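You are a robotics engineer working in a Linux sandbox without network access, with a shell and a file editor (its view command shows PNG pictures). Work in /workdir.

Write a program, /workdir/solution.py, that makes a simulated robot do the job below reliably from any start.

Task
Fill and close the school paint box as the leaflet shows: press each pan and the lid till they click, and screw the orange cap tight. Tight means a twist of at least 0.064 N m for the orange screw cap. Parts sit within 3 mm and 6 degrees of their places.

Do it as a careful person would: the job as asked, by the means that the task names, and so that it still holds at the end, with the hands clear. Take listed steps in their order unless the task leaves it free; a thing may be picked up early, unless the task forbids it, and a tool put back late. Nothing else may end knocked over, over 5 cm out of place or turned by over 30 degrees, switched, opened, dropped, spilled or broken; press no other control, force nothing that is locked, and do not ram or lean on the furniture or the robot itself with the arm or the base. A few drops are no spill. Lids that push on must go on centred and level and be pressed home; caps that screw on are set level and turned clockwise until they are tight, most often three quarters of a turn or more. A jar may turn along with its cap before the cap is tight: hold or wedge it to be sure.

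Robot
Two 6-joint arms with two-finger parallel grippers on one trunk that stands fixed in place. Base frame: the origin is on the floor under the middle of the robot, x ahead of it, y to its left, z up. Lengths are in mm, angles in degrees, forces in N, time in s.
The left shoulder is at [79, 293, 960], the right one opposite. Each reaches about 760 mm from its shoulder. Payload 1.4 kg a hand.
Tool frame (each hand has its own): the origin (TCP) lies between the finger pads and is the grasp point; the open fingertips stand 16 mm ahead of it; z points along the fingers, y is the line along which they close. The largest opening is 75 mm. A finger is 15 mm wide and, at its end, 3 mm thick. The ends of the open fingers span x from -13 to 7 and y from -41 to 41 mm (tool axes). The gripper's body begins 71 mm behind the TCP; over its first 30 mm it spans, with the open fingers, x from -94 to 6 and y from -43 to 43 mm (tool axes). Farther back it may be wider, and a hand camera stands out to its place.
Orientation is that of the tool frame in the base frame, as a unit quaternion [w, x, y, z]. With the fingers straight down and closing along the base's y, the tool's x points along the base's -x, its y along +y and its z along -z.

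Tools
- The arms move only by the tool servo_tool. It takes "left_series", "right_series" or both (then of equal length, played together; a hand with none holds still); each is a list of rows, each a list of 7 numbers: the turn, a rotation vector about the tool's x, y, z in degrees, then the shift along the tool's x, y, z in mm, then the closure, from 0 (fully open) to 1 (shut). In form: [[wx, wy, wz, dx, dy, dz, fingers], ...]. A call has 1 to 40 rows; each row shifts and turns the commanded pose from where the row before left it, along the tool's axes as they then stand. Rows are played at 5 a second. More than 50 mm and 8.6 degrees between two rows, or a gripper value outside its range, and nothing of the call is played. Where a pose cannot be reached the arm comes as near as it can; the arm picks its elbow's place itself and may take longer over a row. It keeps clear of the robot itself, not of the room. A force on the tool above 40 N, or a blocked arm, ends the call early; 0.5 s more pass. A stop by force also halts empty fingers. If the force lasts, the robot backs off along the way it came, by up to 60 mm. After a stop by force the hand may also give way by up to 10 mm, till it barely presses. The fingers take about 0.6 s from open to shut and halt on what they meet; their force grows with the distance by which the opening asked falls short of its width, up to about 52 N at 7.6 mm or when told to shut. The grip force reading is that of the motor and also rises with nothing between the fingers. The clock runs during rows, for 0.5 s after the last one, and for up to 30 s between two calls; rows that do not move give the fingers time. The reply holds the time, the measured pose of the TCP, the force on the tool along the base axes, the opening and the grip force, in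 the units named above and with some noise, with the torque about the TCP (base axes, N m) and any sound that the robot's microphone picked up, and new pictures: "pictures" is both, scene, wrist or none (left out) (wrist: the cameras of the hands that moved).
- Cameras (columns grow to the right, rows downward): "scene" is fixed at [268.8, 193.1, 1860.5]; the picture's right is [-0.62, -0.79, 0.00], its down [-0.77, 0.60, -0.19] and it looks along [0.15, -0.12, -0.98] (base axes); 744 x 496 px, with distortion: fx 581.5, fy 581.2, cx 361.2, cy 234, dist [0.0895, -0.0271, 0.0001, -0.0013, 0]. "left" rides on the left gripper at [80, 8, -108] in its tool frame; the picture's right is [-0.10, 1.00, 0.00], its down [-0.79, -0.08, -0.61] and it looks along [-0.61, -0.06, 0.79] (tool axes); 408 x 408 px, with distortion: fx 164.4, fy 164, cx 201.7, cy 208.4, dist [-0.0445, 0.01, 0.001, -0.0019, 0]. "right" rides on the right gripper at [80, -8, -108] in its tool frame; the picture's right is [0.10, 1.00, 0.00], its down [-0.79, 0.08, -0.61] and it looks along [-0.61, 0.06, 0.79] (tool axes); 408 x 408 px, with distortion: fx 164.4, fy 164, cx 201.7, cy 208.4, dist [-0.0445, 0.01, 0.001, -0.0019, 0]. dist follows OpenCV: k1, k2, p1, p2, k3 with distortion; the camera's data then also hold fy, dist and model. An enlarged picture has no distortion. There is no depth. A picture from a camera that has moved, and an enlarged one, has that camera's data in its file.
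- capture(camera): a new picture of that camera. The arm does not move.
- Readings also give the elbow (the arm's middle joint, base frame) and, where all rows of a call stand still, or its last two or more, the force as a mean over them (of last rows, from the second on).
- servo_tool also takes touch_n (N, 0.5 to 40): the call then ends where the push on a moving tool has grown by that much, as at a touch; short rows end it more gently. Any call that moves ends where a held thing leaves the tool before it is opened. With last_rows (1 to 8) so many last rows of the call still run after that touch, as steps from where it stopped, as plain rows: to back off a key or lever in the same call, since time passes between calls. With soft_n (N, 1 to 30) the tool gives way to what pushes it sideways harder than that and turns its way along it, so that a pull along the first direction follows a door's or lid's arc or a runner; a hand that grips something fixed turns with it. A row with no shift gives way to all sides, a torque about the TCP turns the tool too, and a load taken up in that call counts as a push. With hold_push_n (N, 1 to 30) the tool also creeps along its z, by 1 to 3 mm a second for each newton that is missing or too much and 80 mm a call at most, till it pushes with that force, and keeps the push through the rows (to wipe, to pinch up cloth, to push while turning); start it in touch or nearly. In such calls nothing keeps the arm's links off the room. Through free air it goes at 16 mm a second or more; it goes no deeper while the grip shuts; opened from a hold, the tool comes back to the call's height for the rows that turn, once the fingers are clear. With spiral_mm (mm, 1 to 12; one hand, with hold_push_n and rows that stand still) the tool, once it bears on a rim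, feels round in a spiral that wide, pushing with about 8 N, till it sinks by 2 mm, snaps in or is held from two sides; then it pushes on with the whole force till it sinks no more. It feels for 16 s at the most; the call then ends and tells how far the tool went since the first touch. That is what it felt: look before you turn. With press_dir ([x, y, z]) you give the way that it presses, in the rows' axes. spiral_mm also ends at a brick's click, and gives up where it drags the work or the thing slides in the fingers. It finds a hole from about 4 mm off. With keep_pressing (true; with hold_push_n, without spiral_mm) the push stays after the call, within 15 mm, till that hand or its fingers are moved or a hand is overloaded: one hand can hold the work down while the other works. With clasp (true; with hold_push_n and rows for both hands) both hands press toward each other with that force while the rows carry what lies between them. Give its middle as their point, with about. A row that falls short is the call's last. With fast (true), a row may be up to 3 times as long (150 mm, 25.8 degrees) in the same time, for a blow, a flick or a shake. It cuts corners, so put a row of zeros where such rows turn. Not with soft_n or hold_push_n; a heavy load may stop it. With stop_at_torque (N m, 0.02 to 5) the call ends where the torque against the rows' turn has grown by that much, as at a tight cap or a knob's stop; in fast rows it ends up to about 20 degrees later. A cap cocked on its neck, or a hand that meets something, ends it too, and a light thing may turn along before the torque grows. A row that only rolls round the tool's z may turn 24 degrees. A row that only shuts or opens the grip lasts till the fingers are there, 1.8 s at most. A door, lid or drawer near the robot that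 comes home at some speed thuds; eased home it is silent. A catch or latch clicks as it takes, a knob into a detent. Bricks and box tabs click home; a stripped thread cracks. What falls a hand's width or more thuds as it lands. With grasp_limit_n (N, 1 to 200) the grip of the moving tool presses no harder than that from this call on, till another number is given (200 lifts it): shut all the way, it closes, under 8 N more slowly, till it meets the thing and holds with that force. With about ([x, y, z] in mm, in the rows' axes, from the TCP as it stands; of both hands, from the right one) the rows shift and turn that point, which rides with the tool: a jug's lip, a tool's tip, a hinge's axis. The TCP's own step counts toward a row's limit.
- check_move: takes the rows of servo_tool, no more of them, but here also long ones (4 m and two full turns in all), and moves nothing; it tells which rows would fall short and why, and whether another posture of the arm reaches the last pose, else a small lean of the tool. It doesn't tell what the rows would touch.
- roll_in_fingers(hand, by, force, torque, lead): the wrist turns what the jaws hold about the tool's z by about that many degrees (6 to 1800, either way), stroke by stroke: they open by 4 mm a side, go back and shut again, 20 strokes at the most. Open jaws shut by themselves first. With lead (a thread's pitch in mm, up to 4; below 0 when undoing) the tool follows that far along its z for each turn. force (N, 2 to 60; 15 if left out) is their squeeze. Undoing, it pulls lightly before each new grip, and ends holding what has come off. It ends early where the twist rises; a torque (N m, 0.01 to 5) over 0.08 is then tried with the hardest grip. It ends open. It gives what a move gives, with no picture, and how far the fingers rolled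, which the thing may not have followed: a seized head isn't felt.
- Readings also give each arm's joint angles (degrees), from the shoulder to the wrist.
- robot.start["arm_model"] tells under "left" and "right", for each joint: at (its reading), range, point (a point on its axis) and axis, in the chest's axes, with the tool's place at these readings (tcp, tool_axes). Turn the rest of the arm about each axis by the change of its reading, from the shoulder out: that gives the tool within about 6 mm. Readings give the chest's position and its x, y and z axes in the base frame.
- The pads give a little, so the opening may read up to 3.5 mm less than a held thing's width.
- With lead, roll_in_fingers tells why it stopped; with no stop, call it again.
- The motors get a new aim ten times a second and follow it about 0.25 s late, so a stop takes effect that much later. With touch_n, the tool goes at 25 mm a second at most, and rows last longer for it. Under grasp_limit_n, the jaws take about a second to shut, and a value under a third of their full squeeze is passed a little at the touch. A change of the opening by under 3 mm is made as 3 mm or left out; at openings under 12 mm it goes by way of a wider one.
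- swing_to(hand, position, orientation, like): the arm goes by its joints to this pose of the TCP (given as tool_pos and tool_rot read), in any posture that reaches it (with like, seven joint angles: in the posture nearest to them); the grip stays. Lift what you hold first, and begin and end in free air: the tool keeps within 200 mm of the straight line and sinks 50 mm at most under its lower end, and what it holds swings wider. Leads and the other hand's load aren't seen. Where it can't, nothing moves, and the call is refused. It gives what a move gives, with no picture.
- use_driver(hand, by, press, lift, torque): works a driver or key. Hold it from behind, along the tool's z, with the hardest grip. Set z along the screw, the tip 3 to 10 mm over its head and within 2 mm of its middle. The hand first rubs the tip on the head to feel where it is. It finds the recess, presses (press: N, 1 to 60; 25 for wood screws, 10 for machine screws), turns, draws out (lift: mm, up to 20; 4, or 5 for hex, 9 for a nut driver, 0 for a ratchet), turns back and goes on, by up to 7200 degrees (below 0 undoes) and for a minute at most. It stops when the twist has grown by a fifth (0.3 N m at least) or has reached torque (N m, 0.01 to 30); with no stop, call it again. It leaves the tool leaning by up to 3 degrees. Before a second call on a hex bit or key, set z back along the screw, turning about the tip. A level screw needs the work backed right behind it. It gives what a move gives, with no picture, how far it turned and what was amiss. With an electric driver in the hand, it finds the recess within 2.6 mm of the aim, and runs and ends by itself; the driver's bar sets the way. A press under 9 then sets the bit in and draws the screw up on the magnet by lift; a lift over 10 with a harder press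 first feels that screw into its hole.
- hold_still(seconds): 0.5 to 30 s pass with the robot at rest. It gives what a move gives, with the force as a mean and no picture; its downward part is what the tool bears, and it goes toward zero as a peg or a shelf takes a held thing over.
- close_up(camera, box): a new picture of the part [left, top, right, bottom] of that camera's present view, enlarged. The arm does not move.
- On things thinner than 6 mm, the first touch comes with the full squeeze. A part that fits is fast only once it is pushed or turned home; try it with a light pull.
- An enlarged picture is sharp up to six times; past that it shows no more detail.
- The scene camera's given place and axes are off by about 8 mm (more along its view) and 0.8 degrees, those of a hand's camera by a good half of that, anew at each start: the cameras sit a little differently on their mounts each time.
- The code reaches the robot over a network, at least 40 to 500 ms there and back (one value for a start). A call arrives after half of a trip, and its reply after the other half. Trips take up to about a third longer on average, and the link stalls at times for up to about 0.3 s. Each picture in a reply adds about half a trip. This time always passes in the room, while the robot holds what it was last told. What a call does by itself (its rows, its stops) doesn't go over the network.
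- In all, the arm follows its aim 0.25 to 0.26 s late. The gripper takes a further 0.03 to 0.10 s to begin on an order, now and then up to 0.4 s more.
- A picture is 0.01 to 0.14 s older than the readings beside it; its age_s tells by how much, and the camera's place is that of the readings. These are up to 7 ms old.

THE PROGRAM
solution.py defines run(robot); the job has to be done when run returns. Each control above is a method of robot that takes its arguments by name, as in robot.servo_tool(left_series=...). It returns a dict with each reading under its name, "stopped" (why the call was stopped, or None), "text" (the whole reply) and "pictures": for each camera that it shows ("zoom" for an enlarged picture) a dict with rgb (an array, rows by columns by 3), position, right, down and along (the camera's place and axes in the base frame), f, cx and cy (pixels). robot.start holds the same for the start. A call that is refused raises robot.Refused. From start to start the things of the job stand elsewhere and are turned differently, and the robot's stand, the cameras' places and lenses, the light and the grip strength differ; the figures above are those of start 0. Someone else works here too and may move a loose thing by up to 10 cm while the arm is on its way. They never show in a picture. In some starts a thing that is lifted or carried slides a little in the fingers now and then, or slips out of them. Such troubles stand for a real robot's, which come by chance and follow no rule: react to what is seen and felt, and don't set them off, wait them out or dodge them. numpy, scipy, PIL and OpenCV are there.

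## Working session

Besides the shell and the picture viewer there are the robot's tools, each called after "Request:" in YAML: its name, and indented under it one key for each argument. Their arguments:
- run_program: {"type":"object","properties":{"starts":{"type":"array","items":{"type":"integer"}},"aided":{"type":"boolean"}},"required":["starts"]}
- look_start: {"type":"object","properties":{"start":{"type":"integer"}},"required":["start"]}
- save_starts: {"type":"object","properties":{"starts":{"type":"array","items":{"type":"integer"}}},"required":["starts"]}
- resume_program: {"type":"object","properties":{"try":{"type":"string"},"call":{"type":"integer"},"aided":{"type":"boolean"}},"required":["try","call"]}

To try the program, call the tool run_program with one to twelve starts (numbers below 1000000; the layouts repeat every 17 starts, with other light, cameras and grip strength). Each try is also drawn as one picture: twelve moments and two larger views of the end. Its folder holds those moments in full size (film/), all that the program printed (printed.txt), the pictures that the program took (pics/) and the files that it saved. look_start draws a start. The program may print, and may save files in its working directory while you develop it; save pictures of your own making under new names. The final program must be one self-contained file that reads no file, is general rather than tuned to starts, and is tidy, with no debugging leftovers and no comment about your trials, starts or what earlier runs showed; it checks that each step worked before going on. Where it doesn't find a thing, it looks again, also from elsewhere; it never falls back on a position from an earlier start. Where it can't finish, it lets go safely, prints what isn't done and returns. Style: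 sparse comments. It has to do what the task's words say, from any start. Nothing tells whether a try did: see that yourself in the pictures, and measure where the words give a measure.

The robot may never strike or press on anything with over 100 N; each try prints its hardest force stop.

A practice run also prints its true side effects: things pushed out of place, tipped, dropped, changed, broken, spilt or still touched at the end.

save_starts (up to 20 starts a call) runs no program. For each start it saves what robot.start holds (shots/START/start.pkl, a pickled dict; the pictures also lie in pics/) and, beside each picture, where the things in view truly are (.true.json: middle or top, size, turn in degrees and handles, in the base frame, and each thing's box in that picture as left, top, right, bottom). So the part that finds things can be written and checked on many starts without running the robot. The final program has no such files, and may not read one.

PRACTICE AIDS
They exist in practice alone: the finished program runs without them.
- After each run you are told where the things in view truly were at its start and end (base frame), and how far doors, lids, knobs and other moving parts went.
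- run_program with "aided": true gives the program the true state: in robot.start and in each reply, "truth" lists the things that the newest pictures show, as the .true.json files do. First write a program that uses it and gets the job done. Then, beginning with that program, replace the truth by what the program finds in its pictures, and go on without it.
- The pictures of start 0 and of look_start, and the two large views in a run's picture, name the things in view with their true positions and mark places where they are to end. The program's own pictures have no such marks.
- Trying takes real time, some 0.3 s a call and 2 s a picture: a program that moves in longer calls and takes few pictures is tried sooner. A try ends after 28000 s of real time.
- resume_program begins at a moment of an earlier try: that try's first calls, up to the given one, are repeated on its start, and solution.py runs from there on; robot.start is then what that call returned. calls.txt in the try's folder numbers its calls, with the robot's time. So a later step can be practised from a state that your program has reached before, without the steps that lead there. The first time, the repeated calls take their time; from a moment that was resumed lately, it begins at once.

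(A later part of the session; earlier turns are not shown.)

Request:
run_program:
  starts: [207,217,211,204,205,206,208,209,210,215,216,219]
  aided: true

```text
start 207: the program ran to its end; ended at 402 s after 259 calls; force stops 0; side effects: none; picture: runs/039_start207/film.png
truly, at the start (base frame, mm): paint brush middle [501.0, 270.0, 764.0], turned -90.0 degrees; yellow dabber middle [402.0, 292.0, 754.0], turned 103.0 degrees; green eraser middle [483.0, 423.0, 754.0], turned 96.0 degrees; square water well middle [696.0, 47.0, 764.0], turned -44.0 degrees; white paint pan middle [582.0, -188.0, 759.0], turned -104.0 degrees; yellow paint pan middle [559.0, -279.0, 759.0], turned -170.0 degrees; orange paint pan middle [643.0, -386.0, 759.0], turned -88.0 degrees; red paint pan middle [429.0, -197.0, 759.0], turned 27.0 degrees; pink paint pan middle [399.0, -323.0, 747.0], turned -151.0 degrees; purple paint pan middle [630.0, -214.0, 759.0], turned -34.0 degrees; blue paint pan middle [630.0, -285.0, 759.0], turned 158.0 degrees; teal paint pan middle [681.0, -312.0, 759.0], turned -117.0 degrees; green paint pan middle [476.0, -227.0, 759.0], turned -96.0 degrees; brown paint pan middle [519.0, -266.0, 759.0], turned 7.0 degrees; grey paint pan middle [423.0, -376.0, 759.0], turned -166.0 degrees; black paint pan middle [525.0, -189.0, 759.0], turned -91.0 degrees
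truly, at the end (base frame, mm): paint brush middle [501.0, 270.0, 764.0], turned -90.0 degrees; yellow dabber middle [402.0, 292.0, 754.0], turned 103.0 degrees; green eraser middle [483.0, 423.0, 754.0], turned 96.0 degrees; square water well middle [727.0, 39.0, 752.0], turned -99.0 degrees; white paint pan middle [582.0, -188.0, 759.0], turned -104.0 degrees; yellow paint pan middle [559.0, -279.0, 759.0], turned -170.0 degrees; orange paint pan middle [643.0, -386.0, 759.0], turned -88.0 degrees; red paint pan middle [429.0, -197.0, 759.0], turned 27.0 degrees; pink paint pan middle [399.0, -323.0, 747.0], turned -151.0 degrees; purple paint pan middle [630.0, -214.0, 759.0], turned -34.0 degrees; blue paint pan middle [630.0, -285.0, 759.0], turned 158.0 degrees; teal paint pan middle [681.0, -312.0, 759.0], turned -117.0 degrees; green paint pan middle [476.0, -227.0, 759.0], turned -96.0 degrees; brown paint pan middle [519.0, -266.0, 759.0], turned 7.0 degrees; grey paint pan middle [423.0, -376.0, 759.0], turned -166.0 degrees; black paint pan middle [525.0, -189.0, 759.0], turned -91.0 degrees
Stopped: the water well does not go in. Not done: white pan, yellow pan, orange pan, red pan, pink pan, purple pan, blue pan, teal pan, green pan, brown pan, grey pan, black pan, water well, cap, brush, eraser, dabber, lid
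[237] SETBACK 0 the fingers missed the part transfer bring_forward persist
[250] SETBACK 0 no hand can take the part to its place take transfer bring_forward
[260] SETBACK 0 no hand can take the part to its place take transfer bring_forward
[267] SETBACK 0 no hand can take the part to its place take transfer bring_forward
[277] SETBACK 0 no hand can take the part to its place take transfer bring_forward
[285] SETBACK 0 no hand can take the part to its place take transfer bring_forward
[292] SETBACK 0 no hand can take the part to its place take transfer bring_forward
[300] SETBACK 0 no hand can take the part to its place take transfer bring_forward
done 0 cpu 77 clicks 0 mem [184, 172]

start 217: the program ran to its end; ended at 2301 s after 1459 calls; force stops 0; side effects: none; picture: runs/039_start217/film.png
truly, at the start (base frame, mm): paint brush middle [451.0, 220.0, 764.0], turned -90.0 degrees; yellow dabber middle [372.0, 340.0, 761.0], turned 51.0 degrees; green eraser middle [378.0, 155.0, 759.0], turned 143.0 degrees; square water well middle [641.0, 42.0, 764.0], turned -110.0 degrees; white paint pan middle [384.0, -327.0, 759.0], turned -155.0 degrees; yellow paint pan middle [342.0, -251.0, 747.0], turned -60.0 degrees; orange paint pan middle [598.0, -277.0, 759.0], turned -150.0 degrees; red paint pan middle [501.0, -456.0, 759.0], turned -155.0 degrees; pink paint pan middle [589.0, -486.0, 755.0], turned 12.0 degrees; purple paint pan middle [350.0, -452.0, 747.0], turned -87.0 degrees; blue paint pan middle [545.0, -377.0, 759.0], turned 18.0 degrees; teal paint pan middle [597.0, -342.0, 759.0], turned -130.0 degrees; green paint pan middle [584.0, -433.0, 759.0], turned -55.0 degrees; brown paint pan middle [451.0, -238.0,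 759.0], turned -137.0 degrees; grey paint pan middle [379.0, -382.0, 759.0], turned 179.0 degrees; black paint pan middle [484.0, -371.0, 759.0], turned -172.0 degrees
truly, at the end (base frame, mm): paint brush middle [474.0, -31.0, 768.0], turned -90.0 degrees; yellow dabber middle [516.0, -149.0, 765.0], turned 90.0 degrees; green eraser middle [474.0, -149.0, 763.0], turned 90.0 degrees; square water well middle [565.0, -148.0, 768.0], turned 178.0 degrees; white paint pan middle [568.0, 36.0, 764.0], turned -90.0 degrees; yellow paint pan middle [568.0, 8.0, 764.0], turned -90.0 degrees; orange paint pan middle [568.0, -20.0, 764.0], turned -90.0 degrees; red paint pan middle [568.0, -48.0, 764.0], turned -90.0 degrees; pink paint pan middle [568.0, -76.0, 764.0], turned 90.0 degrees; purple paint pan middle [568.0, -104.0, 764.0], turned -90.0 degrees; blue paint pan middle [512.0, 36.0, 764.0], turned 90.0 degrees; teal paint pan middle [512.0, 8.0, 764.0], turned -90.0 degrees; green paint pan middle [512.0, -20.0, 764.0], turned 90.0 degrees; brown paint pan middle [512.0, -48.0, 764.0], turned -90.0 degrees; grey paint pan middle [512.0, -76.0, 764.0], turned -91.0 degrees; black paint pan middle [512.0, -104.0, 764.0], turned -90.0 degrees
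Stopped: the lid does not go in. Not done: lid
[801] SETBACK teal pan the part is not where it was take transfer advance
[2049] SETBACK lid something holds the arm up insert transfer advance
[2061] SETBACK lid something holds the arm up insert transfer advance
[2072] SETBACK lid something holds the arm up insert transfer advance
[2083] SETBACK lid something holds the arm up insert transfer advance
[2095] SETBACK lid something holds the arm up insert transfer advance
[2106] SETBACK lid something holds the arm up insert transfer advance
[2118] SETBACK lid something holds the arm up insert transfer advance
done 17 cpu 75 clicks 12 mem [223, 212]

start 211: the program ran to its end; ended at 1736 s after 1291 calls; force stops 0; side effects: none; picture: runs/039_start211/film.png
truly, at the start (base frame, mm): paint brush middle [451.0, 370.0, 764.0], turned -90.0 degrees; yellow dabber middle [532.0, 274.0, 761.0], turned -117.0 degrees; green eraser middle [391.0, 500.0, 759.0], turned -128.0 degrees; square water well middle [350.0, 266.0, 758.0], turned -166.0 degrees; white paint pan middle [397.0, -348.0, 751.0], turned 41.0 degrees; yellow paint pan middle [462.0, -272.0, 759.0], turned 178.0 degrees; orange paint pan middle [388.0, -120.0, 759.0], turned 100.0 degrees; red paint pan middle [546.0, -108.0, 759.0], turned 151.0 degrees; pink paint pan middle [483.0, -214.0, 759.0], turned -147.0 degrees; purple paint pan middle [594.0, -209.0, 759.0], turned -84.0 degrees; blue paint pan middle [466.0, -125.0, 759.0], turned -108.0 degrees; teal paint pan middle [564.0, -255.0, 759.0], turned -122.0 degrees; green paint pan middle [542.0, -200.0, 759.0], turned 62.0 degrees; brown paint pan middle [510.0, -308.0, 759.0], turned 109.0 degrees; grey paint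 pan middle [374.0, -210.0, 759.0], turned 47.0 degrees; black paint pan middle [340.0, -264.0, 747.0], turned 33.0 degrees
truly, at the end (base frame, mm): paint brush middle [474.0, 118.0, 768.0], turned -90.0 degrees; yellow dabber middle [519.0, 3.0, 765.0], turned -89.0 degrees; green eraser middle [477.0, 2.0, 763.0], turned -90.0 degrees; square water well middle [566.0, 3.0, 768.0], turned 178.0 degrees; white paint pan middle [569.0, 187.0, 764.0], turned -90.0 degrees; yellow paint pan middle [569.0, 159.0, 764.0], turned 90.0 degrees; orange paint pan middle [569.0, 131.0, 764.0], turned -90.0 degrees; red paint pan middle [569.0, 103.0, 764.0], turned 89.0 degrees; pink paint pan middle [569.0, 75.0, 764.0], turned -89.0 degrees; purple paint pan middle [569.0, 47.0, 764.0], turned -90.0 degrees; blue paint pan middle [513.0, 187.0, 764.0], turned -91.0 degrees; teal paint pan middle [513.0, 159.0, 764.0], turned -90.0 degrees; green paint pan middle [513.0, 131.0, 764.0], turned 90.0 degrees; brown paint pan middle [513.0, 103.0, 764.0], turned -90.0 degrees; grey paint pan middle [513.0, 75.0, 764.0], turned 90.0 degrees; black paint pan middle [513.0, 47.0, 764.0], turned 90.0 degrees
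[639]   !! right ['grip', 'let_go', 'release'] ["right hand out of reach, approached as far as the arm can: ro
done 18 cpu 65 clicks 13 mem [204, 198]

start 204: the program ran to its end; ended at 1911 s after 1553 calls; force stops 0; side effects: none; picture: runs/039_start204/film.png
truly, at the start (base frame, mm): paint brush middle [500.0, 370.0, 764.0], turned -90.0 degrees; yellow dabber middle [498.0, 531.0, 753.0], turned 6.0 degrees; green eraser middle [430.0, 461.0, 759.0], turned 41.0 degrees; square water well middle [433.0, 316.0, 764.0], turned 68.0 degrees; white paint pan middle [392.0, -104.0, 747.0], turned 85.0 degrees; yellow paint pan middle [427.0, -224.0, 759.0], turned -144.0 degrees; orange paint pan middle [610.0, -287.0, 759.0], turned 130.0 degrees; red paint pan middle [669.0, -146.0, 759.0], turned -32.0 degrees; pink paint pan middle [513.0, -235.0, 759.0], turned -23.0 degrees; purple paint pan middle [559.0, -308.0, 759.0], turned 111.0 degrees; blue paint pan middle [392.0, -311.0, 747.0], turned -42.0 degrees; teal paint pan middle [678.0, -258.0, 759.0], turned 148.0 degrees; green paint pan middle [524.0, -110.0, 759.0], turned 35.0 degrees; brown paint pan middle [608.0, -107.0, 759.0], turned 25.0 degrees; grey paint pan middle [393.0, -156.0, 751.0], turned 162.0 degrees; black paint pan middle [575.0, -202.0, 759.0], turned 94.0 degrees
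truly, at the end (base frame, mm): paint brush middle [523.0, 121.0, 768.0], turned -90.0 degrees; yellow dabber middle [567.0, 2.0, 765.0], turned 90.0 degrees; green eraser middle [526.0, 4.0, 763.0], turned 90.0 degrees; square water well middle [616.0, 3.0, 768.0], turned -1.0 degrees; white paint pan middle [619.0, 187.0, 764.0], turned 90.0 degrees; yellow paint pan middle [619.0, 159.0, 764.0], turned -90.0 degrees; orange paint pan middle [619.0, 131.0, 764.0], turned 90.0 degrees; red paint pan middle [619.0, 103.0, 764.0], turned -90.0 degrees; pink paint pan middle [619.0, 75.0, 764.0], turned 90.0 degrees; purple paint pan middle [618.0, 47.0, 764.0], turned 90.0 degrees; blue paint pan middle [563.0, 187.0, 764.0], turned -90.0 degrees; teal paint pan middle [563.0, 159.0, 764.0], turned -90.0 degrees; green paint pan middle [563.0, 131.0, 764.0], turned 90.0 degrees; brown paint pan middle [563.0, 103.0, 764.0], turned 90.0 degrees; grey paint pan middle [563.0, 75.0, 764.0], turned -90.0 degrees; black paint pan middle [562.0, 47.0, 764.0], turned 91.0 degrees
[871] SETBACK green pan the part is not where it was take transfer advance
[1089] SETBACK grey pan something is in the way transfer advance persist
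[1718] SETBACK dabber the part is not where it was take transfer advance
done 18 cpu 78 clicks 13 mem [208, 201]

start 205: the program ran to its end; ended at 1972 s after 1365 calls; force stops 0; side effects: none; picture: runs/039_start205/film.png
truly, at the start (base frame, mm): paint brush middle [450.0, 420.0, 764.0], turned -90.0 degrees; green eraser middle [375.0, 137.0, 759.0], turned -165.0 degrees; square water well middle [390.0, 407.0, 764.0], turned -165.0 degrees; white paint pan middle [491.0, -272.0, 759.0], turned 150.0 degrees; yellow paint pan middle [435.0, -44.0, 759.0], turned 104.0 degrees; orange paint pan middle [595.0, -109.0, 759.0], turned -90.0 degrees; red paint pan middle [581.0, -269.0, 759.0], turned -2.0 degrees; pink paint pan middle [627.0, -270.0, 759.0], turned -171.0 degrees; purple paint pan middle [347.0, -155.0, 747.0], turned -12.0 degrees; blue paint pan middle [443.0, -126.0, 759.0], turned -170.0 degrees; teal paint pan middle [497.0, -68.0, 759.0], turned -66.0 degrees; green paint pan middle [347.0, -257.0, 751.0], turned 151.0 degrees; brown paint pan middle [550.0, -57.0, 759.0], turned 127.0 degrees; grey paint pan middle [540.0, -178.0, 759.0], turned 114.0 degrees; black paint pan middle [341.0, -81.0, 747.0], turned -149.0 degrees; orange screw cap middle [354.0, 70.0, 751.0], turned 90.0 degrees
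truly, at the end (base frame, mm): paint brush middle [473.0, 168.0, 768.0], turned -90.0 degrees; yellow dabber middle [517.0, 54.0, 765.0], turned 90.0 degrees; green eraser middle [475.0, 53.0, 763.0], turned 91.0 degrees; square water well middle [565.0, 53.0, 768.0], turned 178.0 degrees; white paint pan middle [568.0, 237.0, 764.0], turned -90.0 degrees; yellow paint pan middle [568.0, 209.0, 764.0], turned 91.0 degrees; orange paint pan middle [568.0, 181.0, 764.0], turned 90.0 degrees; red paint pan middle [568.0, 153.0, 763.0], turned -89.0 degrees; pink paint pan middle [568.0, 125.0, 764.0], turned 90.0 degrees; purple paint pan middle [568.0, 97.0, 764.0], turned 90.0 degrees; blue paint pan middle [512.0, 237.0, 764.0], turned -90.0 degrees; teal paint pan middle [512.0, 209.0, 764.0], turned 90.0 degrees; green paint pan middle [512.0, 181.0, 764.0], turned 90.0 degrees; brown paint pan middle [512.0, 153.0, 764.0], turned 90.0 degrees; grey paint pan middle [511.0, 125.0, 763.0], turned 90.0 degrees; black paint pan middle [512.0, 97.0, 764.0], turned 90.0 degrees
[389]  poke yellow pan
[892] SETBACK teal pan the part is not where it was take transfer advance
[1048] SETBACK green pan something is in the way transfer advance persist
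[1056] SETBACK green pan something is in the way transfer advance persist
[1310]   !! left ['follow', 'let_go', 'release'] ['heard: pop']
done 18 cpu 68 clicks 13 mem [213, 204]

start 206: the program ran to its end; ended at 2663 s after 1738 calls; force stops 0; side effects: none; picture: runs/039_start206/film.png
truly, at the start (base frame, mm): paint brush middle [501.0, 320.0, 764.0], turned -90.0 degrees; yellow dabber middle [499.0, 447.0, 761.0], turned 114.0 degrees; green eraser middle [424.0, 358.0, 759.0], turned 86.0 degrees; square water well middle [444.0, 259.0, 764.0], turned -54.0 degrees; white paint pan middle [565.0, -373.0, 759.0], turned -141.0 degrees; yellow paint pan middle [671.0, -213.0, 759.0], turned -154.0 degrees; orange paint pan middle [649.0, -387.0, 754.0], turned 2.0 degrees; red paint pan middle [648.0, -145.0, 759.0], turned -33.0 degrees; pink paint pan middle [670.0, -323.0, 759.0], turned -52.0 degrees; purple paint pan middle [438.0, -254.0, 759.0], turned -29.0 degrees; blue paint pan middle [441.0, -172.0, 759.0], turned -18.0 degrees; teal paint pan middle [579.0, -294.0, 759.0], turned 16.0 degrees; green paint pan middle [391.0, -308.0, 747.0], turned -121.0 degrees; brown paint pan middle [506.0, -224.0, 759.0], turned -131.0 degrees; grey paint pan middle [388.0, -211.0, 747.0], turned 32.0 degrees; black paint pan middle [449.0, -382.0, 756.0], turned -42.0 degrees
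truly, at the end (base frame, mm): paint brush middle [524.0, 68.0, 768.0], turned -90.0 degrees; yellow dabber middle [567.0, -47.0, 765.0], turned 90.0 degrees; green eraser middle [527.0, -49.0, 763.0], turned 90.0 degrees; square water well middle [616.0, -48.0, 768.0], turned -92.0 degrees; white paint pan middle [619.0, 136.0, 764.0], turned -90.0 degrees; yellow paint pan middle [619.0, 108.0, 764.0], turned -90.0 degrees; orange paint pan middle [619.0, 80.0, 764.0], turned 89.0 degrees; red paint pan middle [619.0, 52.0, 764.0], turned -90.0 degrees; pink paint pan middle [619.0, 24.0, 764.0], turned -90.0 degrees; purple paint pan middle [619.0, -4.0, 764.0], turned -90.0 degrees; blue paint pan middle [563.0, 136.0, 764.0], turned -90.0 degrees; teal paint pan middle [563.0, 108.0, 764.0], turned 90.0 degrees; green paint pan middle [563.0, 80.0, 764.0], turned -90.0 degrees; brown paint pan middle [563.0, 52.0, 764.0], turned -90.0 degrees; grey paint pan middle [563.0, 24.0, 764.0], turned 90.0 degrees; black paint pan middle [563.0, -4.0, 764.0], turned -90.0 degrees
[508]  inserted white pan False [-144.9 -225.    -3.1    1.     2.1  -14.7]
[854]  poke orange pan
done 18 cpu 89 clicks 13 mem [218, 213]

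start 208: the program ran to its end; ended at 1443 s after 1185 calls; force stops 0; side effects: none; picture: runs/039_start208/film.png
truly, at the start (base frame, mm): paint brush middle [400.0, 270.0, 764.0], turned -90.0 degrees; yellow dabber middle [397.0, 429.0, 753.0], turned 159.0 degrees; green eraser middle [463.0, 205.0, 759.0], turned 124.0 degrees; square water well middle [259.0, 213.0, 752.0], turned 169.0 degrees; white paint pan middle [331.0, -279.0, 759.0], turned -14.0 degrees; yellow paint pan middle [377.0, -282.0, 759.0], turned 40.0 degrees; orange paint pan middle [487.0, -336.0, 759.0], turned 138.0 degrees; red paint pan middle [511.0, -268.0, 759.0], turned 135.0 degrees; pink paint pan middle [288.0, -410.0, 747.0], turned 122.0 degrees; purple paint pan middle [366.0, -189.0, 759.0], turned -70.0 degrees; blue paint pan middle [489.0, -203.0, 759.0], turned 13.0 degrees; teal paint pan middle [468.0, -423.0, 759.0], turned 149.0 degrees; green paint pan middle [312.0, -363.0, 756.0], turned 101.0 degrees; brown paint pan middle [561.0, -424.0, 759.0], turned 75.0 degrees; grey paint pan middle [421.0, -202.0, 759.0], turned 12.0 degrees; black paint pan middle [303.0, -192.0, 747.0], turned 162.0 degrees
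truly, at the end (base frame, mm): paint brush middle [423.0, 19.0, 768.0], turned -90.0 degrees; yellow dabber middle [468.0, -97.0, 765.0], turned 90.0 degrees; green eraser middle [426.0, -97.0, 763.0], turned 90.0 degrees; square water well middle [515.0, -97.0, 768.0], turned 0.0 degrees; white paint pan middle [518.0, 87.0, 764.0], turned 91.0 degrees; yellow paint pan middle [518.0, 59.0, 764.0], turned 90.0 degrees; orange paint pan middle [518.0, 31.0, 764.0], turned 90.0 degrees; red paint pan middle [518.0, 3.0, 764.0], turned -91.0 degrees; pink paint pan middle [518.0, -25.0, 764.0], turned 90.0 degrees; purple paint pan middle [518.0, -53.0, 764.0], turned -90.0 degrees; blue paint pan middle [462.0, 87.0, 764.0], turned 90.0 degrees; teal paint pan middle [462.0, 59.0, 764.0], turned -90.0 degrees; green paint pan middle [462.0, 31.0, 764.0], turned -90.0 degrees; brown paint pan middle [462.0, 3.0, 764.0], turned 90.0 degrees; grey paint pan middle [462.0, -25.0, 764.0], turned 90.0 degrees; black paint pan middle [462.0, -53.0, 764.0], turned -90.0 degrees
[417] SETBACK red pan the part is not where it was take transfer advance
done 18 cpu 60 clicks 13 mem [207, 196]

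start 209: the program ran to its end; ended at 1560 s after 1100 calls; force stops 0; side effects: none; picture: runs/039_start209/film.png
truly, at the start (base frame, mm): paint brush middle [351.0, 370.0, 764.0], turned -90.0 degrees; yellow dabber middle [294.0, 227.0, 761.0], turned -33.0 degrees; green eraser middle [307.0, 153.0, 759.0], turned 25.0 degrees; square water well middle [251.0, 290.0, 758.0], turned -1.0 degrees; white paint pan middle [238.0, -143.0, 747.0], turned -42.0 degrees; yellow paint pan middle [363.0, -236.0, 759.0], turned 21.0 degrees; orange paint pan middle [497.0, -99.0, 759.0], turned 52.0 degrees; red paint pan middle [410.0, -95.0, 759.0], turned -90.0 degrees; pink paint pan middle [434.0, -223.0, 759.0], turned 150.0 degrees; purple paint pan middle [500.0, -163.0, 759.0], turned -28.0 degrees; blue paint pan middle [237.0, -200.0, 747.0], turned 154.0 degrees; teal paint pan middle [341.0, -323.0, 759.0], turned -96.0 degrees; green paint pan middle [284.0, -184.0, 759.0], turned -88.0 degrees; brown paint pan middle [241.0, -255.0, 747.0], turned 65.0 degrees; grey paint pan middle [306.0, -251.0, 759.0], turned -147.0 degrees; black paint pan middle [402.0, -290.0, 759.0], turned -115.0 degrees
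truly, at the end (base frame, mm): paint brush middle [373.0, 118.0, 768.0], turned -90.0 degrees; yellow dabber middle [417.0, 3.0, 765.0], turned -90.0 degrees; green eraser middle [376.0, 3.0, 763.0], turned -90.0 degrees; square water well middle [466.0, 3.0, 768.0], turned 89.0 degrees; white paint pan middle [469.0, 187.0, 764.0], turned -90.0 degrees; yellow paint pan middle [469.0, 159.0, 764.0], turned -90.0 degrees; orange paint pan middle [469.0, 131.0, 764.0], turned 90.0 degrees; red paint pan middle [469.0, 103.0, 764.0], turned -90.0 degrees; pink paint pan middle [469.0, 75.0, 764.0], turned -90.0 degrees; purple paint pan middle [469.0, 47.0, 764.0], turned 90.0 degrees; blue paint pan middle [413.0, 187.0, 764.0], turned -90.0 degrees; teal paint pan middle [413.0, 159.0, 764.0], turned -90.0 degrees; green paint pan middle [413.0, 131.0, 764.0], turned -90.0 degrees; brown paint pan middle [413.0, 103.0, 764.0], turned 90.0 degrees; grey paint pan middle [413.0, 75.0, 764.0], turned -90.0 degrees; black paint pan middle [413.0, 47.0, 764.0], turned -91.0 degrees

done 18 cpu 56 clicks 13 mem [205, 201]

start 210: the program ran to its end; ended at 2011 s after 1686 calls; force stops 0; side effects: none; picture: runs/039_start210/film.png
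truly, at the start (base frame, mm): paint brush middle [500.0, 370.0, 764.0], turned -90.0 degrees; yellow dabber middle [426.0, 514.0, 758.0], turned -58.0 degrees; green eraser middle [460.0, 225.0, 759.0], turned -103.0 degrees; square water well middle [461.0, 372.0, 764.0], turned -107.0 degrees; white paint pan middle [525.0, -292.0, 759.0], turned 57.0 degrees; yellow paint pan middle [466.0, -299.0, 759.0], turned 92.0 degrees; orange paint pan middle [649.0, -241.0, 759.0], turned 117.0 degrees; red paint pan middle [586.0, -86.0, 759.0], turned 155.0 degrees; pink paint pan middle [523.0, -150.0, 759.0], turned -6.0 degrees; purple paint pan middle [572.0, -218.0, 759.0], turned 55.0 degrees; blue paint pan middle [579.0, -138.0, 759.0], turned -99.0 degrees; teal paint pan middle [422.0, -235.0, 759.0], turned -62.0 degrees; green paint pan middle [482.0, -96.0, 759.0], turned 47.0 degrees; brown paint pan middle [662.0, -102.0, 759.0], turned -69.0 degrees; grey paint pan middle [650.0, -166.0, 759.0], turned 69.0 degrees; black paint pan middle [424.0, -157.0, 759.0], turned -116.0 degrees
truly, at the end (base frame, mm): paint brush middle [523.0, 119.0, 768.0], turned -89.0 degrees; yellow dabber middle [567.0, 3.0, 765.0], turned -89.0 degrees; green eraser middle [526.0, 1.0, 763.0], turned -90.0 degrees; square water well middle [616.0, 3.0, 768.0], turned 178.0 degrees; white paint pan middle [618.0, 187.0, 764.0], turned -90.0 degrees; yellow paint pan middle [618.0, 159.0, 764.0], turned 90.0 degrees; orange paint pan middle [618.0, 131.0, 764.0], turned 91.0 degrees; red paint pan middle [618.0, 103.0, 764.0], turned 90.0 degrees; pink paint pan middle [618.0, 75.0, 764.0], turned -90.0 degrees; purple paint pan middle [618.0, 47.0, 764.0], turned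 90.0 degrees; blue paint pan middle [562.0, 187.0, 764.0], turned 91.0 degrees; teal paint pan middle [562.0, 159.0, 764.0], turned 90.0 degrees; green paint pan middle [562.0, 131.0, 764.0], turned 90.0 degrees; brown paint pan middle [562.0, 103.0, 764.0], turned -90.0 degrees; grey paint pan middle [562.0, 75.0, 764.0], turned 90.0 degrees; black paint pan middle [562.0, 47.0, 764.0], turned -90.0 degrees
[354] SETBACK yellow pan the part is not where it was take transfer advance
done 18 cpu 73 clicks 13 mem [219, 216]

start 215: the program ran to its end; ended at 2732 s after 1705 calls; force stops 0; side effects: none; picture: runs/039_start215/film.png
truly, at the start (base frame, mm): paint brush middle [500.0, 370.0, 764.0], turned -90.0 degrees; yellow dabber middle [411.0, 444.0, 758.0], turned -16.0 degrees; green eraser middle [426.0, 326.0, 759.0], turned -139.0 degrees; square water well middle [471.0, 257.0, 764.0], turned -72.0 degrees; white paint pan middle [669.0, -365.0, 747.0], turned -91.0 degrees; yellow paint pan middle [508.0, -217.0, 759.0], turned -42.0 degrees; orange paint pan middle [508.0, -292.0, 759.0], turned 4.0 degrees; red paint pan middle [410.0, -154.0, 754.0], turned 90.0 degrees; pink paint pan middle [652.0, -228.0, 759.0], turned 76.0 degrees; purple paint pan middle [506.0, -122.0, 759.0], turned 2.0 degrees; blue paint pan middle [557.0, -102.0, 759.0], turned 92.0 degrees; teal paint pan middle [398.0, -307.0, 751.0], turned 135.0 degrees; green paint pan middle [394.0, -103.0, 747.0], turned -97.0 degrees; brown paint pan middle [602.0, -140.0, 759.0], turned -177.0 degrees; grey paint pan middle [586.0, -240.0, 759.0], turned 62.0 degrees; black paint pan middle [427.0, -232.0, 759.0], turned 135.0 degrees
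truly, at the end (base frame, mm): paint brush middle [523.0, 119.0, 768.0], turned -90.0 degrees; yellow dabber middle [566.0, 3.0, 765.0], turned -91.0 degrees; green eraser middle [526.0, 3.0, 763.0], turned -90.0 degrees; square water well middle [615.0, 2.0, 768.0], turned -92.0 degrees; white paint pan middle [619.0, 186.0, 764.0], turned 89.0 degrees; yellow paint pan middle [619.0, 158.0, 764.0], turned 90.0 degrees; orange paint pan middle [618.0, 130.0, 764.0], turned -90.0 degrees; red paint pan middle [618.0, 102.0, 764.0], turned -90.0 degrees; pink paint pan middle [618.0, 74.0, 764.0], turned 90.0 degrees; purple paint pan middle [618.0, 46.0, 764.0], turned -90.0 degrees; blue paint pan middle [563.0, 186.0, 764.0], turned 89.0 degrees; teal paint pan middle [563.0, 158.0, 764.0], turned 89.0 degrees; green paint pan middle [562.0, 130.0, 764.0], turned -90.0 degrees; brown paint pan middle [562.0, 102.0, 764.0], turned -90.0 degrees; grey paint pan middle [562.0, 74.0, 764.0], turned 90.0 degrees; black paint pan middle [562.0, 46.0, 764.0], turned 91.0 degrees
[292] SETBACK white pan the part is not where it was take transfer advance
[480] SETBACK white pan the part is not where it was take transfer advance
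[506] SETBACK white pan the part is not where it was take transfer advance
[629]  poke white pan
[999]  poke red pan
[1276]  poke purple pan
[1751]  poke black pan
[2542] SETBACK dabber the part may not be in its place transfer advance persist
done 18 cpu 91 clicks 13 mem [217, 212]

start 216: the program ran to its end; ended at 1947 s after 1523 calls; force stops 0; side effects: none; picture: runs/039_start216/film.png
truly, at the start (base frame, mm): paint brush middle [500.0, 370.0, 764.0], turned -90.0 degrees; yellow dabber middle [483.0, 525.0, 755.0], turned 109.0 degrees; green eraser middle [449.0, 440.0, 759.0], turned 68.0 degrees; square water well middle [353.0, 21.0, 757.0], turned -25.0 degrees; white paint pan middle [651.0, -183.0, 759.0], turned 86.0 degrees; yellow paint pan middle [387.0, -288.0, 747.0], turned -123.0 degrees; orange paint pan middle [458.0, -85.0, 759.0], turned 105.0 degrees; red paint pan middle [390.0, -91.0, 747.0], turned 0.0 degrees; pink paint pan middle [498.0, -230.0, 759.0], turned -38.0 degrees; purple paint pan middle [557.0, -180.0, 759.0], turned -153.0 degrees; blue paint pan middle [533.0, -115.0, 759.0], turned 4.0 degrees; teal paint pan middle [594.0, -293.0, 759.0], turned -26.0 degrees; green paint pan middle [431.0, -226.0, 759.0], turned 180.0 degrees; brown paint pan middle [622.0, -114.0, 759.0], turned -123.0 degrees; grey paint pan middle [482.0, -171.0, 759.0], turned 29.0 degrees; black paint pan middle [664.0, -282.0, 759.0], turned -31.0 degrees
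truly, at the end (base frame, mm): paint brush middle [523.0, 119.0, 768.0], turned -90.0 degrees; yellow dabber middle [568.0, 2.0, 765.0], turned -90.0 degrees; green eraser middle [527.0, 2.0, 763.0], turned 90.0 degrees; square water well middle [616.0, 3.0, 768.0], turned -92.0 degrees; white paint pan middle [619.0, 187.0, 764.0], turned 90.0 degrees; yellow paint pan middle [619.0, 159.0, 764.0], turned -90.0 degrees; orange paint pan middle [619.0, 131.0, 764.0], turned 90.0 degrees; red paint pan middle [619.0, 103.0, 764.0], turned 90.0 degrees; pink paint pan middle [619.0, 75.0, 764.0], turned 90.0 degrees; purple paint pan middle [619.0, 47.0, 764.0], turned 90.0 degrees; blue paint pan middle [563.0, 187.0, 764.0], turned 90.0 degrees; teal paint pan middle [563.0, 159.0, 764.0], turned 91.0 degrees; green paint pan middle [563.0, 131.0, 764.0], turned -90.0 degrees; brown paint pan middle [563.0, 103.0, 764.0], turned 90.0 degrees; grey paint pan middle [563.0, 75.0, 764.0], turned 90.0 degrees; black paint pan middle [563.0, 47.0, 764.0], turned 90.0 degrees

done 18 cpu 73 clicks 13 mem [212, 206]

start 219: the program ran to its end; ended at 1319 s after 1079 calls; force stops 0; side effects: none; picture: runs/039_start219/film.png
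truly, at the start (base frame, mm): paint brush middle [351.0, 270.0, 764.0], turned -90.0 degrees; yellow dabber middle [292.0, 376.0, 761.0], turned -177.0 degrees; green eraser middle [273.0, 166.0, 759.0], turned 13.0 degrees; square water well middle [272.0, 107.0, 764.0], turned 38.0 degrees; white paint pan middle [260.0, -408.0, 755.0], turned 72.0 degrees; yellow paint pan middle [363.0, -329.0, 759.0], turned -36.0 degrees; orange paint pan middle [521.0, -237.0, 759.0], turned 8.0 degrees; red paint pan middle [362.0, -273.0, 759.0], turned 171.0 degrees; pink paint pan middle [491.0, -424.0, 759.0], turned -113.0 degrees; purple paint pan middle [344.0, -396.0, 759.0], turned -18.0 degrees; blue paint pan middle [474.0, -252.0, 759.0], turned 79.0 degrees; teal paint pan middle [530.0, -319.0, 759.0], turned 28.0 degrees; green paint pan middle [278.0, -274.0, 759.0], turned 97.0 degrees; brown paint pan middle [454.0, -187.0, 759.0], turned 53.0 degrees; grey paint pan middle [455.0, -369.0, 759.0], turned -30.0 degrees; black paint pan middle [254.0, -349.0, 747.0], turned -11.0 degrees
truly, at the end (base frame, mm): paint brush middle [374.0, 17.0, 768.0], turned -91.0 degrees; yellow dabber middle [416.0, -97.0, 765.0], turned 89.0 degrees; green eraser middle [373.0, -98.0, 763.0], turned -90.0 degrees; square water well middle [464.0, -98.0, 768.0], turned 88.0 degrees; white paint pan middle [469.0, 86.0, 764.0], turned 90.0 degrees; yellow paint pan middle [468.0, 58.0, 764.0], turned 89.0 degrees; orange paint pan middle [468.0, 30.0, 764.0], turned 90.0 degrees; red paint pan middle [468.0, 2.0, 764.0], turned -91.0 degrees; pink paint pan middle [468.0, -26.0, 764.0], turned -90.0 degrees; purple paint pan middle [468.0, -54.0, 764.0], turned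 90.0 degrees; blue paint pan middle [413.0, 86.0, 764.0], turned 89.0 degrees; teal paint pan middle [412.0, 58.0, 764.0], turned 89.0 degrees; green paint pan middle [412.0, 30.0, 764.0], turned 89.0 degrees; brown paint pan middle [412.0, 2.0, 764.0], turned 90.0 degrees; grey paint pan middle [412.0, -26.0, 764.0], turned 90.0 degrees; black paint pan middle [412.0, -54.0, 764.0], turned 89.0 degrees
[598]   !! right ['follow', 'let_go', 'release'] ['heard: pop']
[602]  poke teal pan
done 18 cpu 57 clicks 13 mem [210, 201]
```

```bash
cd /workdir && grep -n "" runs/039_start207/trace.txt | tail -150 | grep -v 'box [lr] ' | cut -c1-170 | head -70
```

```text
11:[52|13]  scan 12 ['pan', 'pan', 'pan', 'pan', 'pan', 'pan', 'pan', 'pan', 'pan', 'pan', 'pan', 'pan', 'well', 'cap', 'brush', 'eraser', 'dabber', 'lid']
20:[116|39]   identify [  71.2 -373.8    5. ] ('pan', 0.98, array([  68.1, -376.3,    8.2]), 0)
21:[123|41]   identify [-152.5 -363.8    5. ] ('pan', 0.98, array([-152.9, -366.7,    8.9]), 1)
22:[128|43]   identify [-176.2 -313.8    5. ] ('pan', 0.98, array([-176.9, -313.8,   -3.2]), 0)
23:[134|45]   identify [ 108.8 -295.     5. ] ('pan', 0.89, array([ 106.6, -302.8,    7.9]), 0)
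24:[140|47]   identify [  56.2 -273.8    5. ] ('pan', 0.93, array([  54.8, -273.9,    8.7]), 0)
25:[146|49]   identify [ -16.2 -268.8    5. ] ('pan', 0.99, array([ -15.7, -270.1,    9.1]), 0)
26:[152|51]   identify [ -56.2 -253.8    5. ] ('pan', 0.98, array([ -56.1, -255.7,    8.2]), 0)
27:[157|53]   identify [ -98.8 -218.8    5. ] ('pan', 0.99, array([ -99.6, -217.6,    8.1]), 0)
28:[162|55]   identify [  56.2 -201.2    5. ] ('pan', 0.95, array([  55.2, -204.6,    7.8]), 0)
29:[168|57]   identify [-147.5 -186.2    5. ] ('pan', 0.97, array([-145.7, -187.9,    8. ]), 0)
30:[174|59]   identify [ -48.8 -180.     5. ] ('pan', 0.91, array([ -50.3, -179.9,    8.1]), 0)
31:[180|61]   identify [   6.2 -176.2    5. ] ('pan', 0.88, array([   6.3, -178. ,    8.2]), 0)
32:[190|63]   identify [128.8  46.2   5. ] ('well', 0.65, array([122. ,  56.4,  11.8]), 1)
33:[200|65]   identify [-137.5   56.2    5. ] ('cap', 0.99, array([-138.7,   56.6,    5.7]), 0)
34:[207|67]   identify [-173.8  302.5    5. ] ('dabber', 0.9, array([-173.9,  302. ,    2.3]), 151)
35:[214|69]   identify [-95.  432.5   5. ] ('eraser', 0.97, array([-92.6, 432.6,   2. ]), 160)
36:[214|69] plan left at [122.   56.4  11.8] w 34.0 tilt 52 cost 14.9 g [-0.8 17.8 10. ] askew 5 margin 4
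37:[221|70]    track find<take 0.8 91 [-0.4 -0.7  0.8 -1.2 -2.5  0.1] open 48.0
38:[223|71]    track find<take 0.79 69 [-0.9 -0.8  0.2 -0.4  0.5  0.6] open 48.0
39:[227|72]    track find<take 0.84 63 [-9.6  8.2 -0.2  2.   1.1 10.4] open 48.0
40:[232|73]    track find<take 0.8 56 [ 0.1 -2.4  0.9 -1.3 -0.3 -4.6] open 48.0
41:[235|73]   let_go 48.0 [-0.2  0.5 -0.2] [ 4. -3.  1.] at [96.9 71.4 24.2] yaw -29 w 0.0
42:[237|73] ** SETBACK 0 the fingers missed the part transfer bring_forward persist
43:[238|73]  look_again well [112.2  59.9  13.3]
44:[242|75]   identify [112.2  59.9   6. ] None
45:[242|75]  scan 1 ['well']
47:[250|79]   identify [163.4  46.1   5. ] ('well', 0.69, array([152.3,  48. ,   0.7]), 2)
48:[250|79] ** SETBACK 0 no hand can take the part to its place take transfer bring_forward
49:[256|79]  look_again well [152.3  48.    0.7]
50:[260|81]   identify [152.3  48.    6. ] ('well', 0.71, array([151.9,  46.7,   0.5]), 1)
51:[260|81] ** SETBACK 0 no hand can take the part to its place take transfer bring_forward
52:[264|81]  look_again well [151.9  46.7   0.5]
53:[267|83]   identify [151.9  46.7   6. ] ('well', 0.57, array([150.9,  48.8,   0.8]), 2)
54:[267|83] ** SETBACK 0 no hand can take the part to its place take transfer bring_forward
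55:[273|83]  look_again well [150.9  48.8   0.8]
56:[277|85]   identify [150.9  48.8   6. ] ('well', 0.72, array([152.3,  46.5,   0.1]), 1)
57:[277|85] ** SETBACK 0 no hand can take the part to its place take transfer bring_forward
58:[281|85]  look_again well [152.3  46.5   0.1]
59:[285|87]   identify [152.3  46.5   6. ] ('well', 0.7, array([151.6,  48.4,   0.3]), 2)
60:[285|87] ** SETBACK 0 no hand can take the part to its place take transfer bring_forward
61:[289|87]  look_again well [151.5  48.4   0.4]
62:[292|89]   identify [151.5  48.4   6. ] ('well', 0.68, array([151.7,  46.7,   0.5]), 2)
63:[292|89] ** SETBACK 0 no hand can take the part to its place take transfer bring_forward
64:[297|89]  look_again well [151.7  46.7   0.5]
65:[300|91]   identify [151.7  46.7   6. ] ('well', 0.69, array([151.6,  48.3,   0.5]), 2)
66:[300|91] ** SETBACK 0 no hand can take the part to its place take transfer bring_forward
67:[304|91]  look_again well [151.6  48.3   0.5]
68:[308|93]   identify [151.6  48.3   6. ] ('well', 0.72, array([152.1,  46.5,   0.1]), 1)
69:[308|93] ** SETBACK 0 no hand can take the part to its place take transfer bring_forward
70:[312|93]  look_again well [152.1  46.5   0.1]
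71:[316|95]   identify [152.1  46.5   6. ] ('well', 0.62, array([151.3,  48.5,   0.6]), 2)
72:[316|95] ** SETBACK 0 no hand can take the part to its place take transfer bring_forward
73:[321|95]  look_again well [151.3  48.5   0.6]
74:[324|97]   identify [151.3  48.5   6. ] ('well', 0.7, array([151.8,  46.6,   0.6]), 1)
75:[324|97] ** SETBACK 0 no hand can take the part to its place take transfer bring_forward
76:[328|97]  look_again well [151.8  46.6   0.6]
77:[332|99]   identify [151.8  46.6   6. ] ('well', 0.63, array([150.9,  48.8,   0.8]), 2)
78:[332|99] ** SETBACK 0 no hand can take the part to its place take transfer bring_forward
79:[337|99]  look_again well [150.9  48.8   0.8]
80:[341|101]   identify [150.9  48.8   6. ] ('well', 0.7, array([152.2,  45.8,  -0.4]), 1)
81:[341|101] ** SETBACK 0 no hand can take the part to its place take transfer bring_forward
82:[345|101]  look_again well [151.7  46.   -0. ]
83:[348|103]   identify [151.7  46.    6. ] ('well', 0.67, array([151. ,  48.6,   1.1]), 1)
84:[348|103] ** SETBACK 0 no hand can take the part to its place take transfer bring_forward
85:[352|103]  look_again well [151.   48.6   1.1]
86:[356|105]   identify [151.   48.6   6. ] ('well', 0.69, array([151.2,  46.8,   0.7]), 1)
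87:[356|105] ** SETBACK 0 no hand can take the part to its place take transfer bring_forward
88:[360|105]  look_again well [151.2  46.8   0.7]
89:[364|107]   identify [151.2  46.8   6. ] ('well', 0.69, array([152. ,  48.1,   0.8]), 1)
```

```bash
cd /workdir && awk '/===== lid/,0' runs/039_start217/trace.txt | cut -c1-170 | head -70
```

```text
[2011|462] ===== lid cpu 64 [210, 205]
[2011|462] plan left at [ 41.4 281.8  18.8] w 60.0 tilt 30 cost 3.8 g [-5.7 -0.  37.2] askew 0 margin 58
[2023|463]    track find<take 0.75 265 [-0.4  1.3 -0.3  0.3  0.4  0.3] open 74.9
[2030|464]    track find<take 0.79 238 [ 0.2 -0.8  0.7 -0.1  0.1 -0.1] open 74.9
[2034|465]    track find<take 0.8 230 [-0.5  0.2 -0.   0.  -0.   0. ] open 74.9
[2038|466]    hold take 0.82 214 1 [ 0.2 -0.   0.3  0.2 -0.   0.2] open 59.7
[2038|466]  taken 59.7 paint []
[2038|466]  bring insert [ 0.   0.  90.5] tilt 30 up [0. 0. 1.]
[2045|467]    hold bring 0.77 214 2 [-0.1 -0.   0.1 -0.1  0.1 -0.1] open 59.7
[2045|468]    box l True 0.79 550 [ 1.3  1.3  1.2  0.1 -0.   0.2]
[2049|468] ** SETBACK lid something holds the arm up insert transfer advance
[2052|468]  bring insert [ 0.   0.  90.5] tilt 30 up [0. 0. 1.]
[2056|469]    hold bring 0.61 214 3 [-0. -0. -0. -0.  0. -0.] open 59.7
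[2056|470]    box l True 0.78 550 [ 0.7  0.3  1.   0.1 -0.   0.1]
[2061|470] ** SETBACK lid something holds the arm up insert transfer advance
[2063|470]  bring insert [ 0.   0.  90.5] tilt 30 up [0. 0. 1.]
[2068|471]    hold bring 0.66 215 4 [ 0.1  0.  -0.   0.  -0.   0. ] open 59.7
[2068|472]    box l True 0.79 548 [-0.3 -0.5  0.5  0.  -0.1 -0.1]
[2072|472] ** SETBACK lid something holds the arm up insert transfer advance
[2074|472]  bring insert [ 0.   0.  90.5] tilt 30 up [0. 0. 1.]
[2079|473]    hold bring 0.59 214 4 [-0.1 -0.   0.  -0.1  0.  -0.1] open 59.7
[2079|474]    box l True 0.78 552 [ 0.1 -0.1  0.8  0.1  0.   0. ]
[2083|474] ** SETBACK lid something holds the arm up insert transfer advance
[2086|474]  bring insert [ 0.   0.  90.5] tilt 30 up [0. 0. 1.]
[2090|475]    hold bring 0.6 213 4 [ 0.1  0.  -0.  -0.  -0.  -0. ] open 59.7
[2090|476]    box l True 0.78 540 [ 0.4  0.6  0.5  0.1 -0.   0.1]
[2095|476] ** SETBACK lid something holds the arm up insert transfer advance
[2097|476]  bring insert [ 0.   0.  90.5] tilt 30 up [0. 0. 1.]
[2102|477]    hold bring 0.7 214 4 [ 0.3 -0.  -0.1  0.1 -0.   0.2] open 59.7
[2102|478]    box l True 0.79 548 [ 0.4  0.4  0.8  0.  -0.   0. ]
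[2106|478] ** SETBACK lid something holds the arm up insert transfer advance
[2108|478]  bring insert [ 0.   0.  90.5] tilt 30 up [0. 0. 1.]
[2113|479]    hold bring 0.59 214 4 [ 0. -0.  0. -0.  0. -0.] open 59.7
[2113|480]    box l True 0.78 538 [-0.6 -0.5  0.6  0.   0.  -0.1]
[2118|480] ** SETBACK lid something holds the arm up insert transfer advance
[2120|480]  bring insert [ 0.   0.  90.5] tilt 30 up [0. 0. 1.]
[2125|481]    hold bring 0.59 214 4 [ 0.  0. -0.  0.  0.  0.] open 59.7
[2125|482]    box l True 0.78 539 [ 0.6  1.   0.4  0.  -0.   0.1]
[2129|482] ** SETBACK lid something holds the arm up insert transfer advance
[2131|482]  bring insert [ 0.   0.  90.5] tilt 30 up [0. 0. 1.]
[2136|483]    hold bring 0.61 214 4 [-0. -0.  0. -0.  0. -0.] open 59.7
[2136|484]    box l True 0.78 538 [0.3 0.6 0.6 0.1 0.  0.1]
[2141|484] ** SETBACK lid something holds the arm up insert transfer advance
[2143|484]  bring insert [ 0.   0.  90.5] tilt 30 up [0. 0. 1.]
[2148|485]    hold bring 0.64 214 4 [-0.6  0.   0.4 -0.2 -0.  -0.3] open 59.7
[2148|486]    box l True 0.78 551 [-0.   0.2  0.4  0.  -0.   0. ]
[2152|486] ** SETBACK lid something holds the arm up insert transfer advance
[2154|486]  bring insert [ 0.   0.  90.5] tilt 30 up [0. 0. 1.]
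[2159|487]    hold bring 0.64 215 4 [-0.1  0.   0.1 -0.1 -0.  -0.1] open 59.7
[2159|488]    box l True 0.8 547 [-0.1 -0.4  0.4 -0.  -0.  -0. ]
[2164|488] ** SETBACK lid something holds the arm up insert transfer advance
[2166|488]  bring insert [ 0.   0.  90.5] tilt 30 up [0. 0. 1.]
[2171|489]    hold bring 0.59 214 4 [-0.1  0.   0.  -0.   0.  -0.1] open 59.7
[2171|490]    box l True 0.79 539 [-0.2  0.2  0.5  0.1 -0.   0.1]
[2175|490] ** SETBACK lid something holds the arm up insert transfer advance
[2178|490]  bring insert [ 0.   0.  90.5] tilt 30 up [0. 0. 1.]
[2181|491]    hold bring 0.58 215 4 [ 0.1  0.  -0.1  0.   0.   0.1] open 59.7
[2181|492]    box l True 0.8 551 [-0.3  0.2  0.5  0.1  0.   0. ]
[2187|492] ** SETBACK lid something holds the arm up insert transfer advance
[2189|492]  bring insert [ 0.   0.  90.5] tilt 30 up [0. 0. 1.]
[2194|493]    hold bring 0.64 214 4 [-0.2  0.   0.2 -0.1  0.1 -0.1] open 59.7
[2194|494]    box l True 0.77 550 [ 0.2  0.3  0.3  0.  -0.   0. ]
[2198|494] ** SETBACK lid something holds the arm up insert transfer advance
[2200|494]  bring insert [ 0.   0.  90.5] tilt 30 up [0. 0. 1.]
[2205|495]    hold bring 0.58 215 4 [ 0.3 -0.  -0.2  0.1  0.   0.2] open 59.7
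[2205|496]    box l True 0.78 550 [ 0.1  0.3  0.4  0.  -0.1  0. ]
[2210|496] ** SETBACK lid something holds the arm up insert transfer advance
[2212|496]  bring insert [ 0.   0.  90.5] tilt 30 up [0. 0. 1.]
[2216|497]    hold bring 0.65 214 4 [ 0.2 -0.  -0.2  0.1 -0.   0.1] open 59.7
[2216|498]    box l True 0.77 539 [-0.3 -0.7  0.3 -0.  -0.  -0. ]
```

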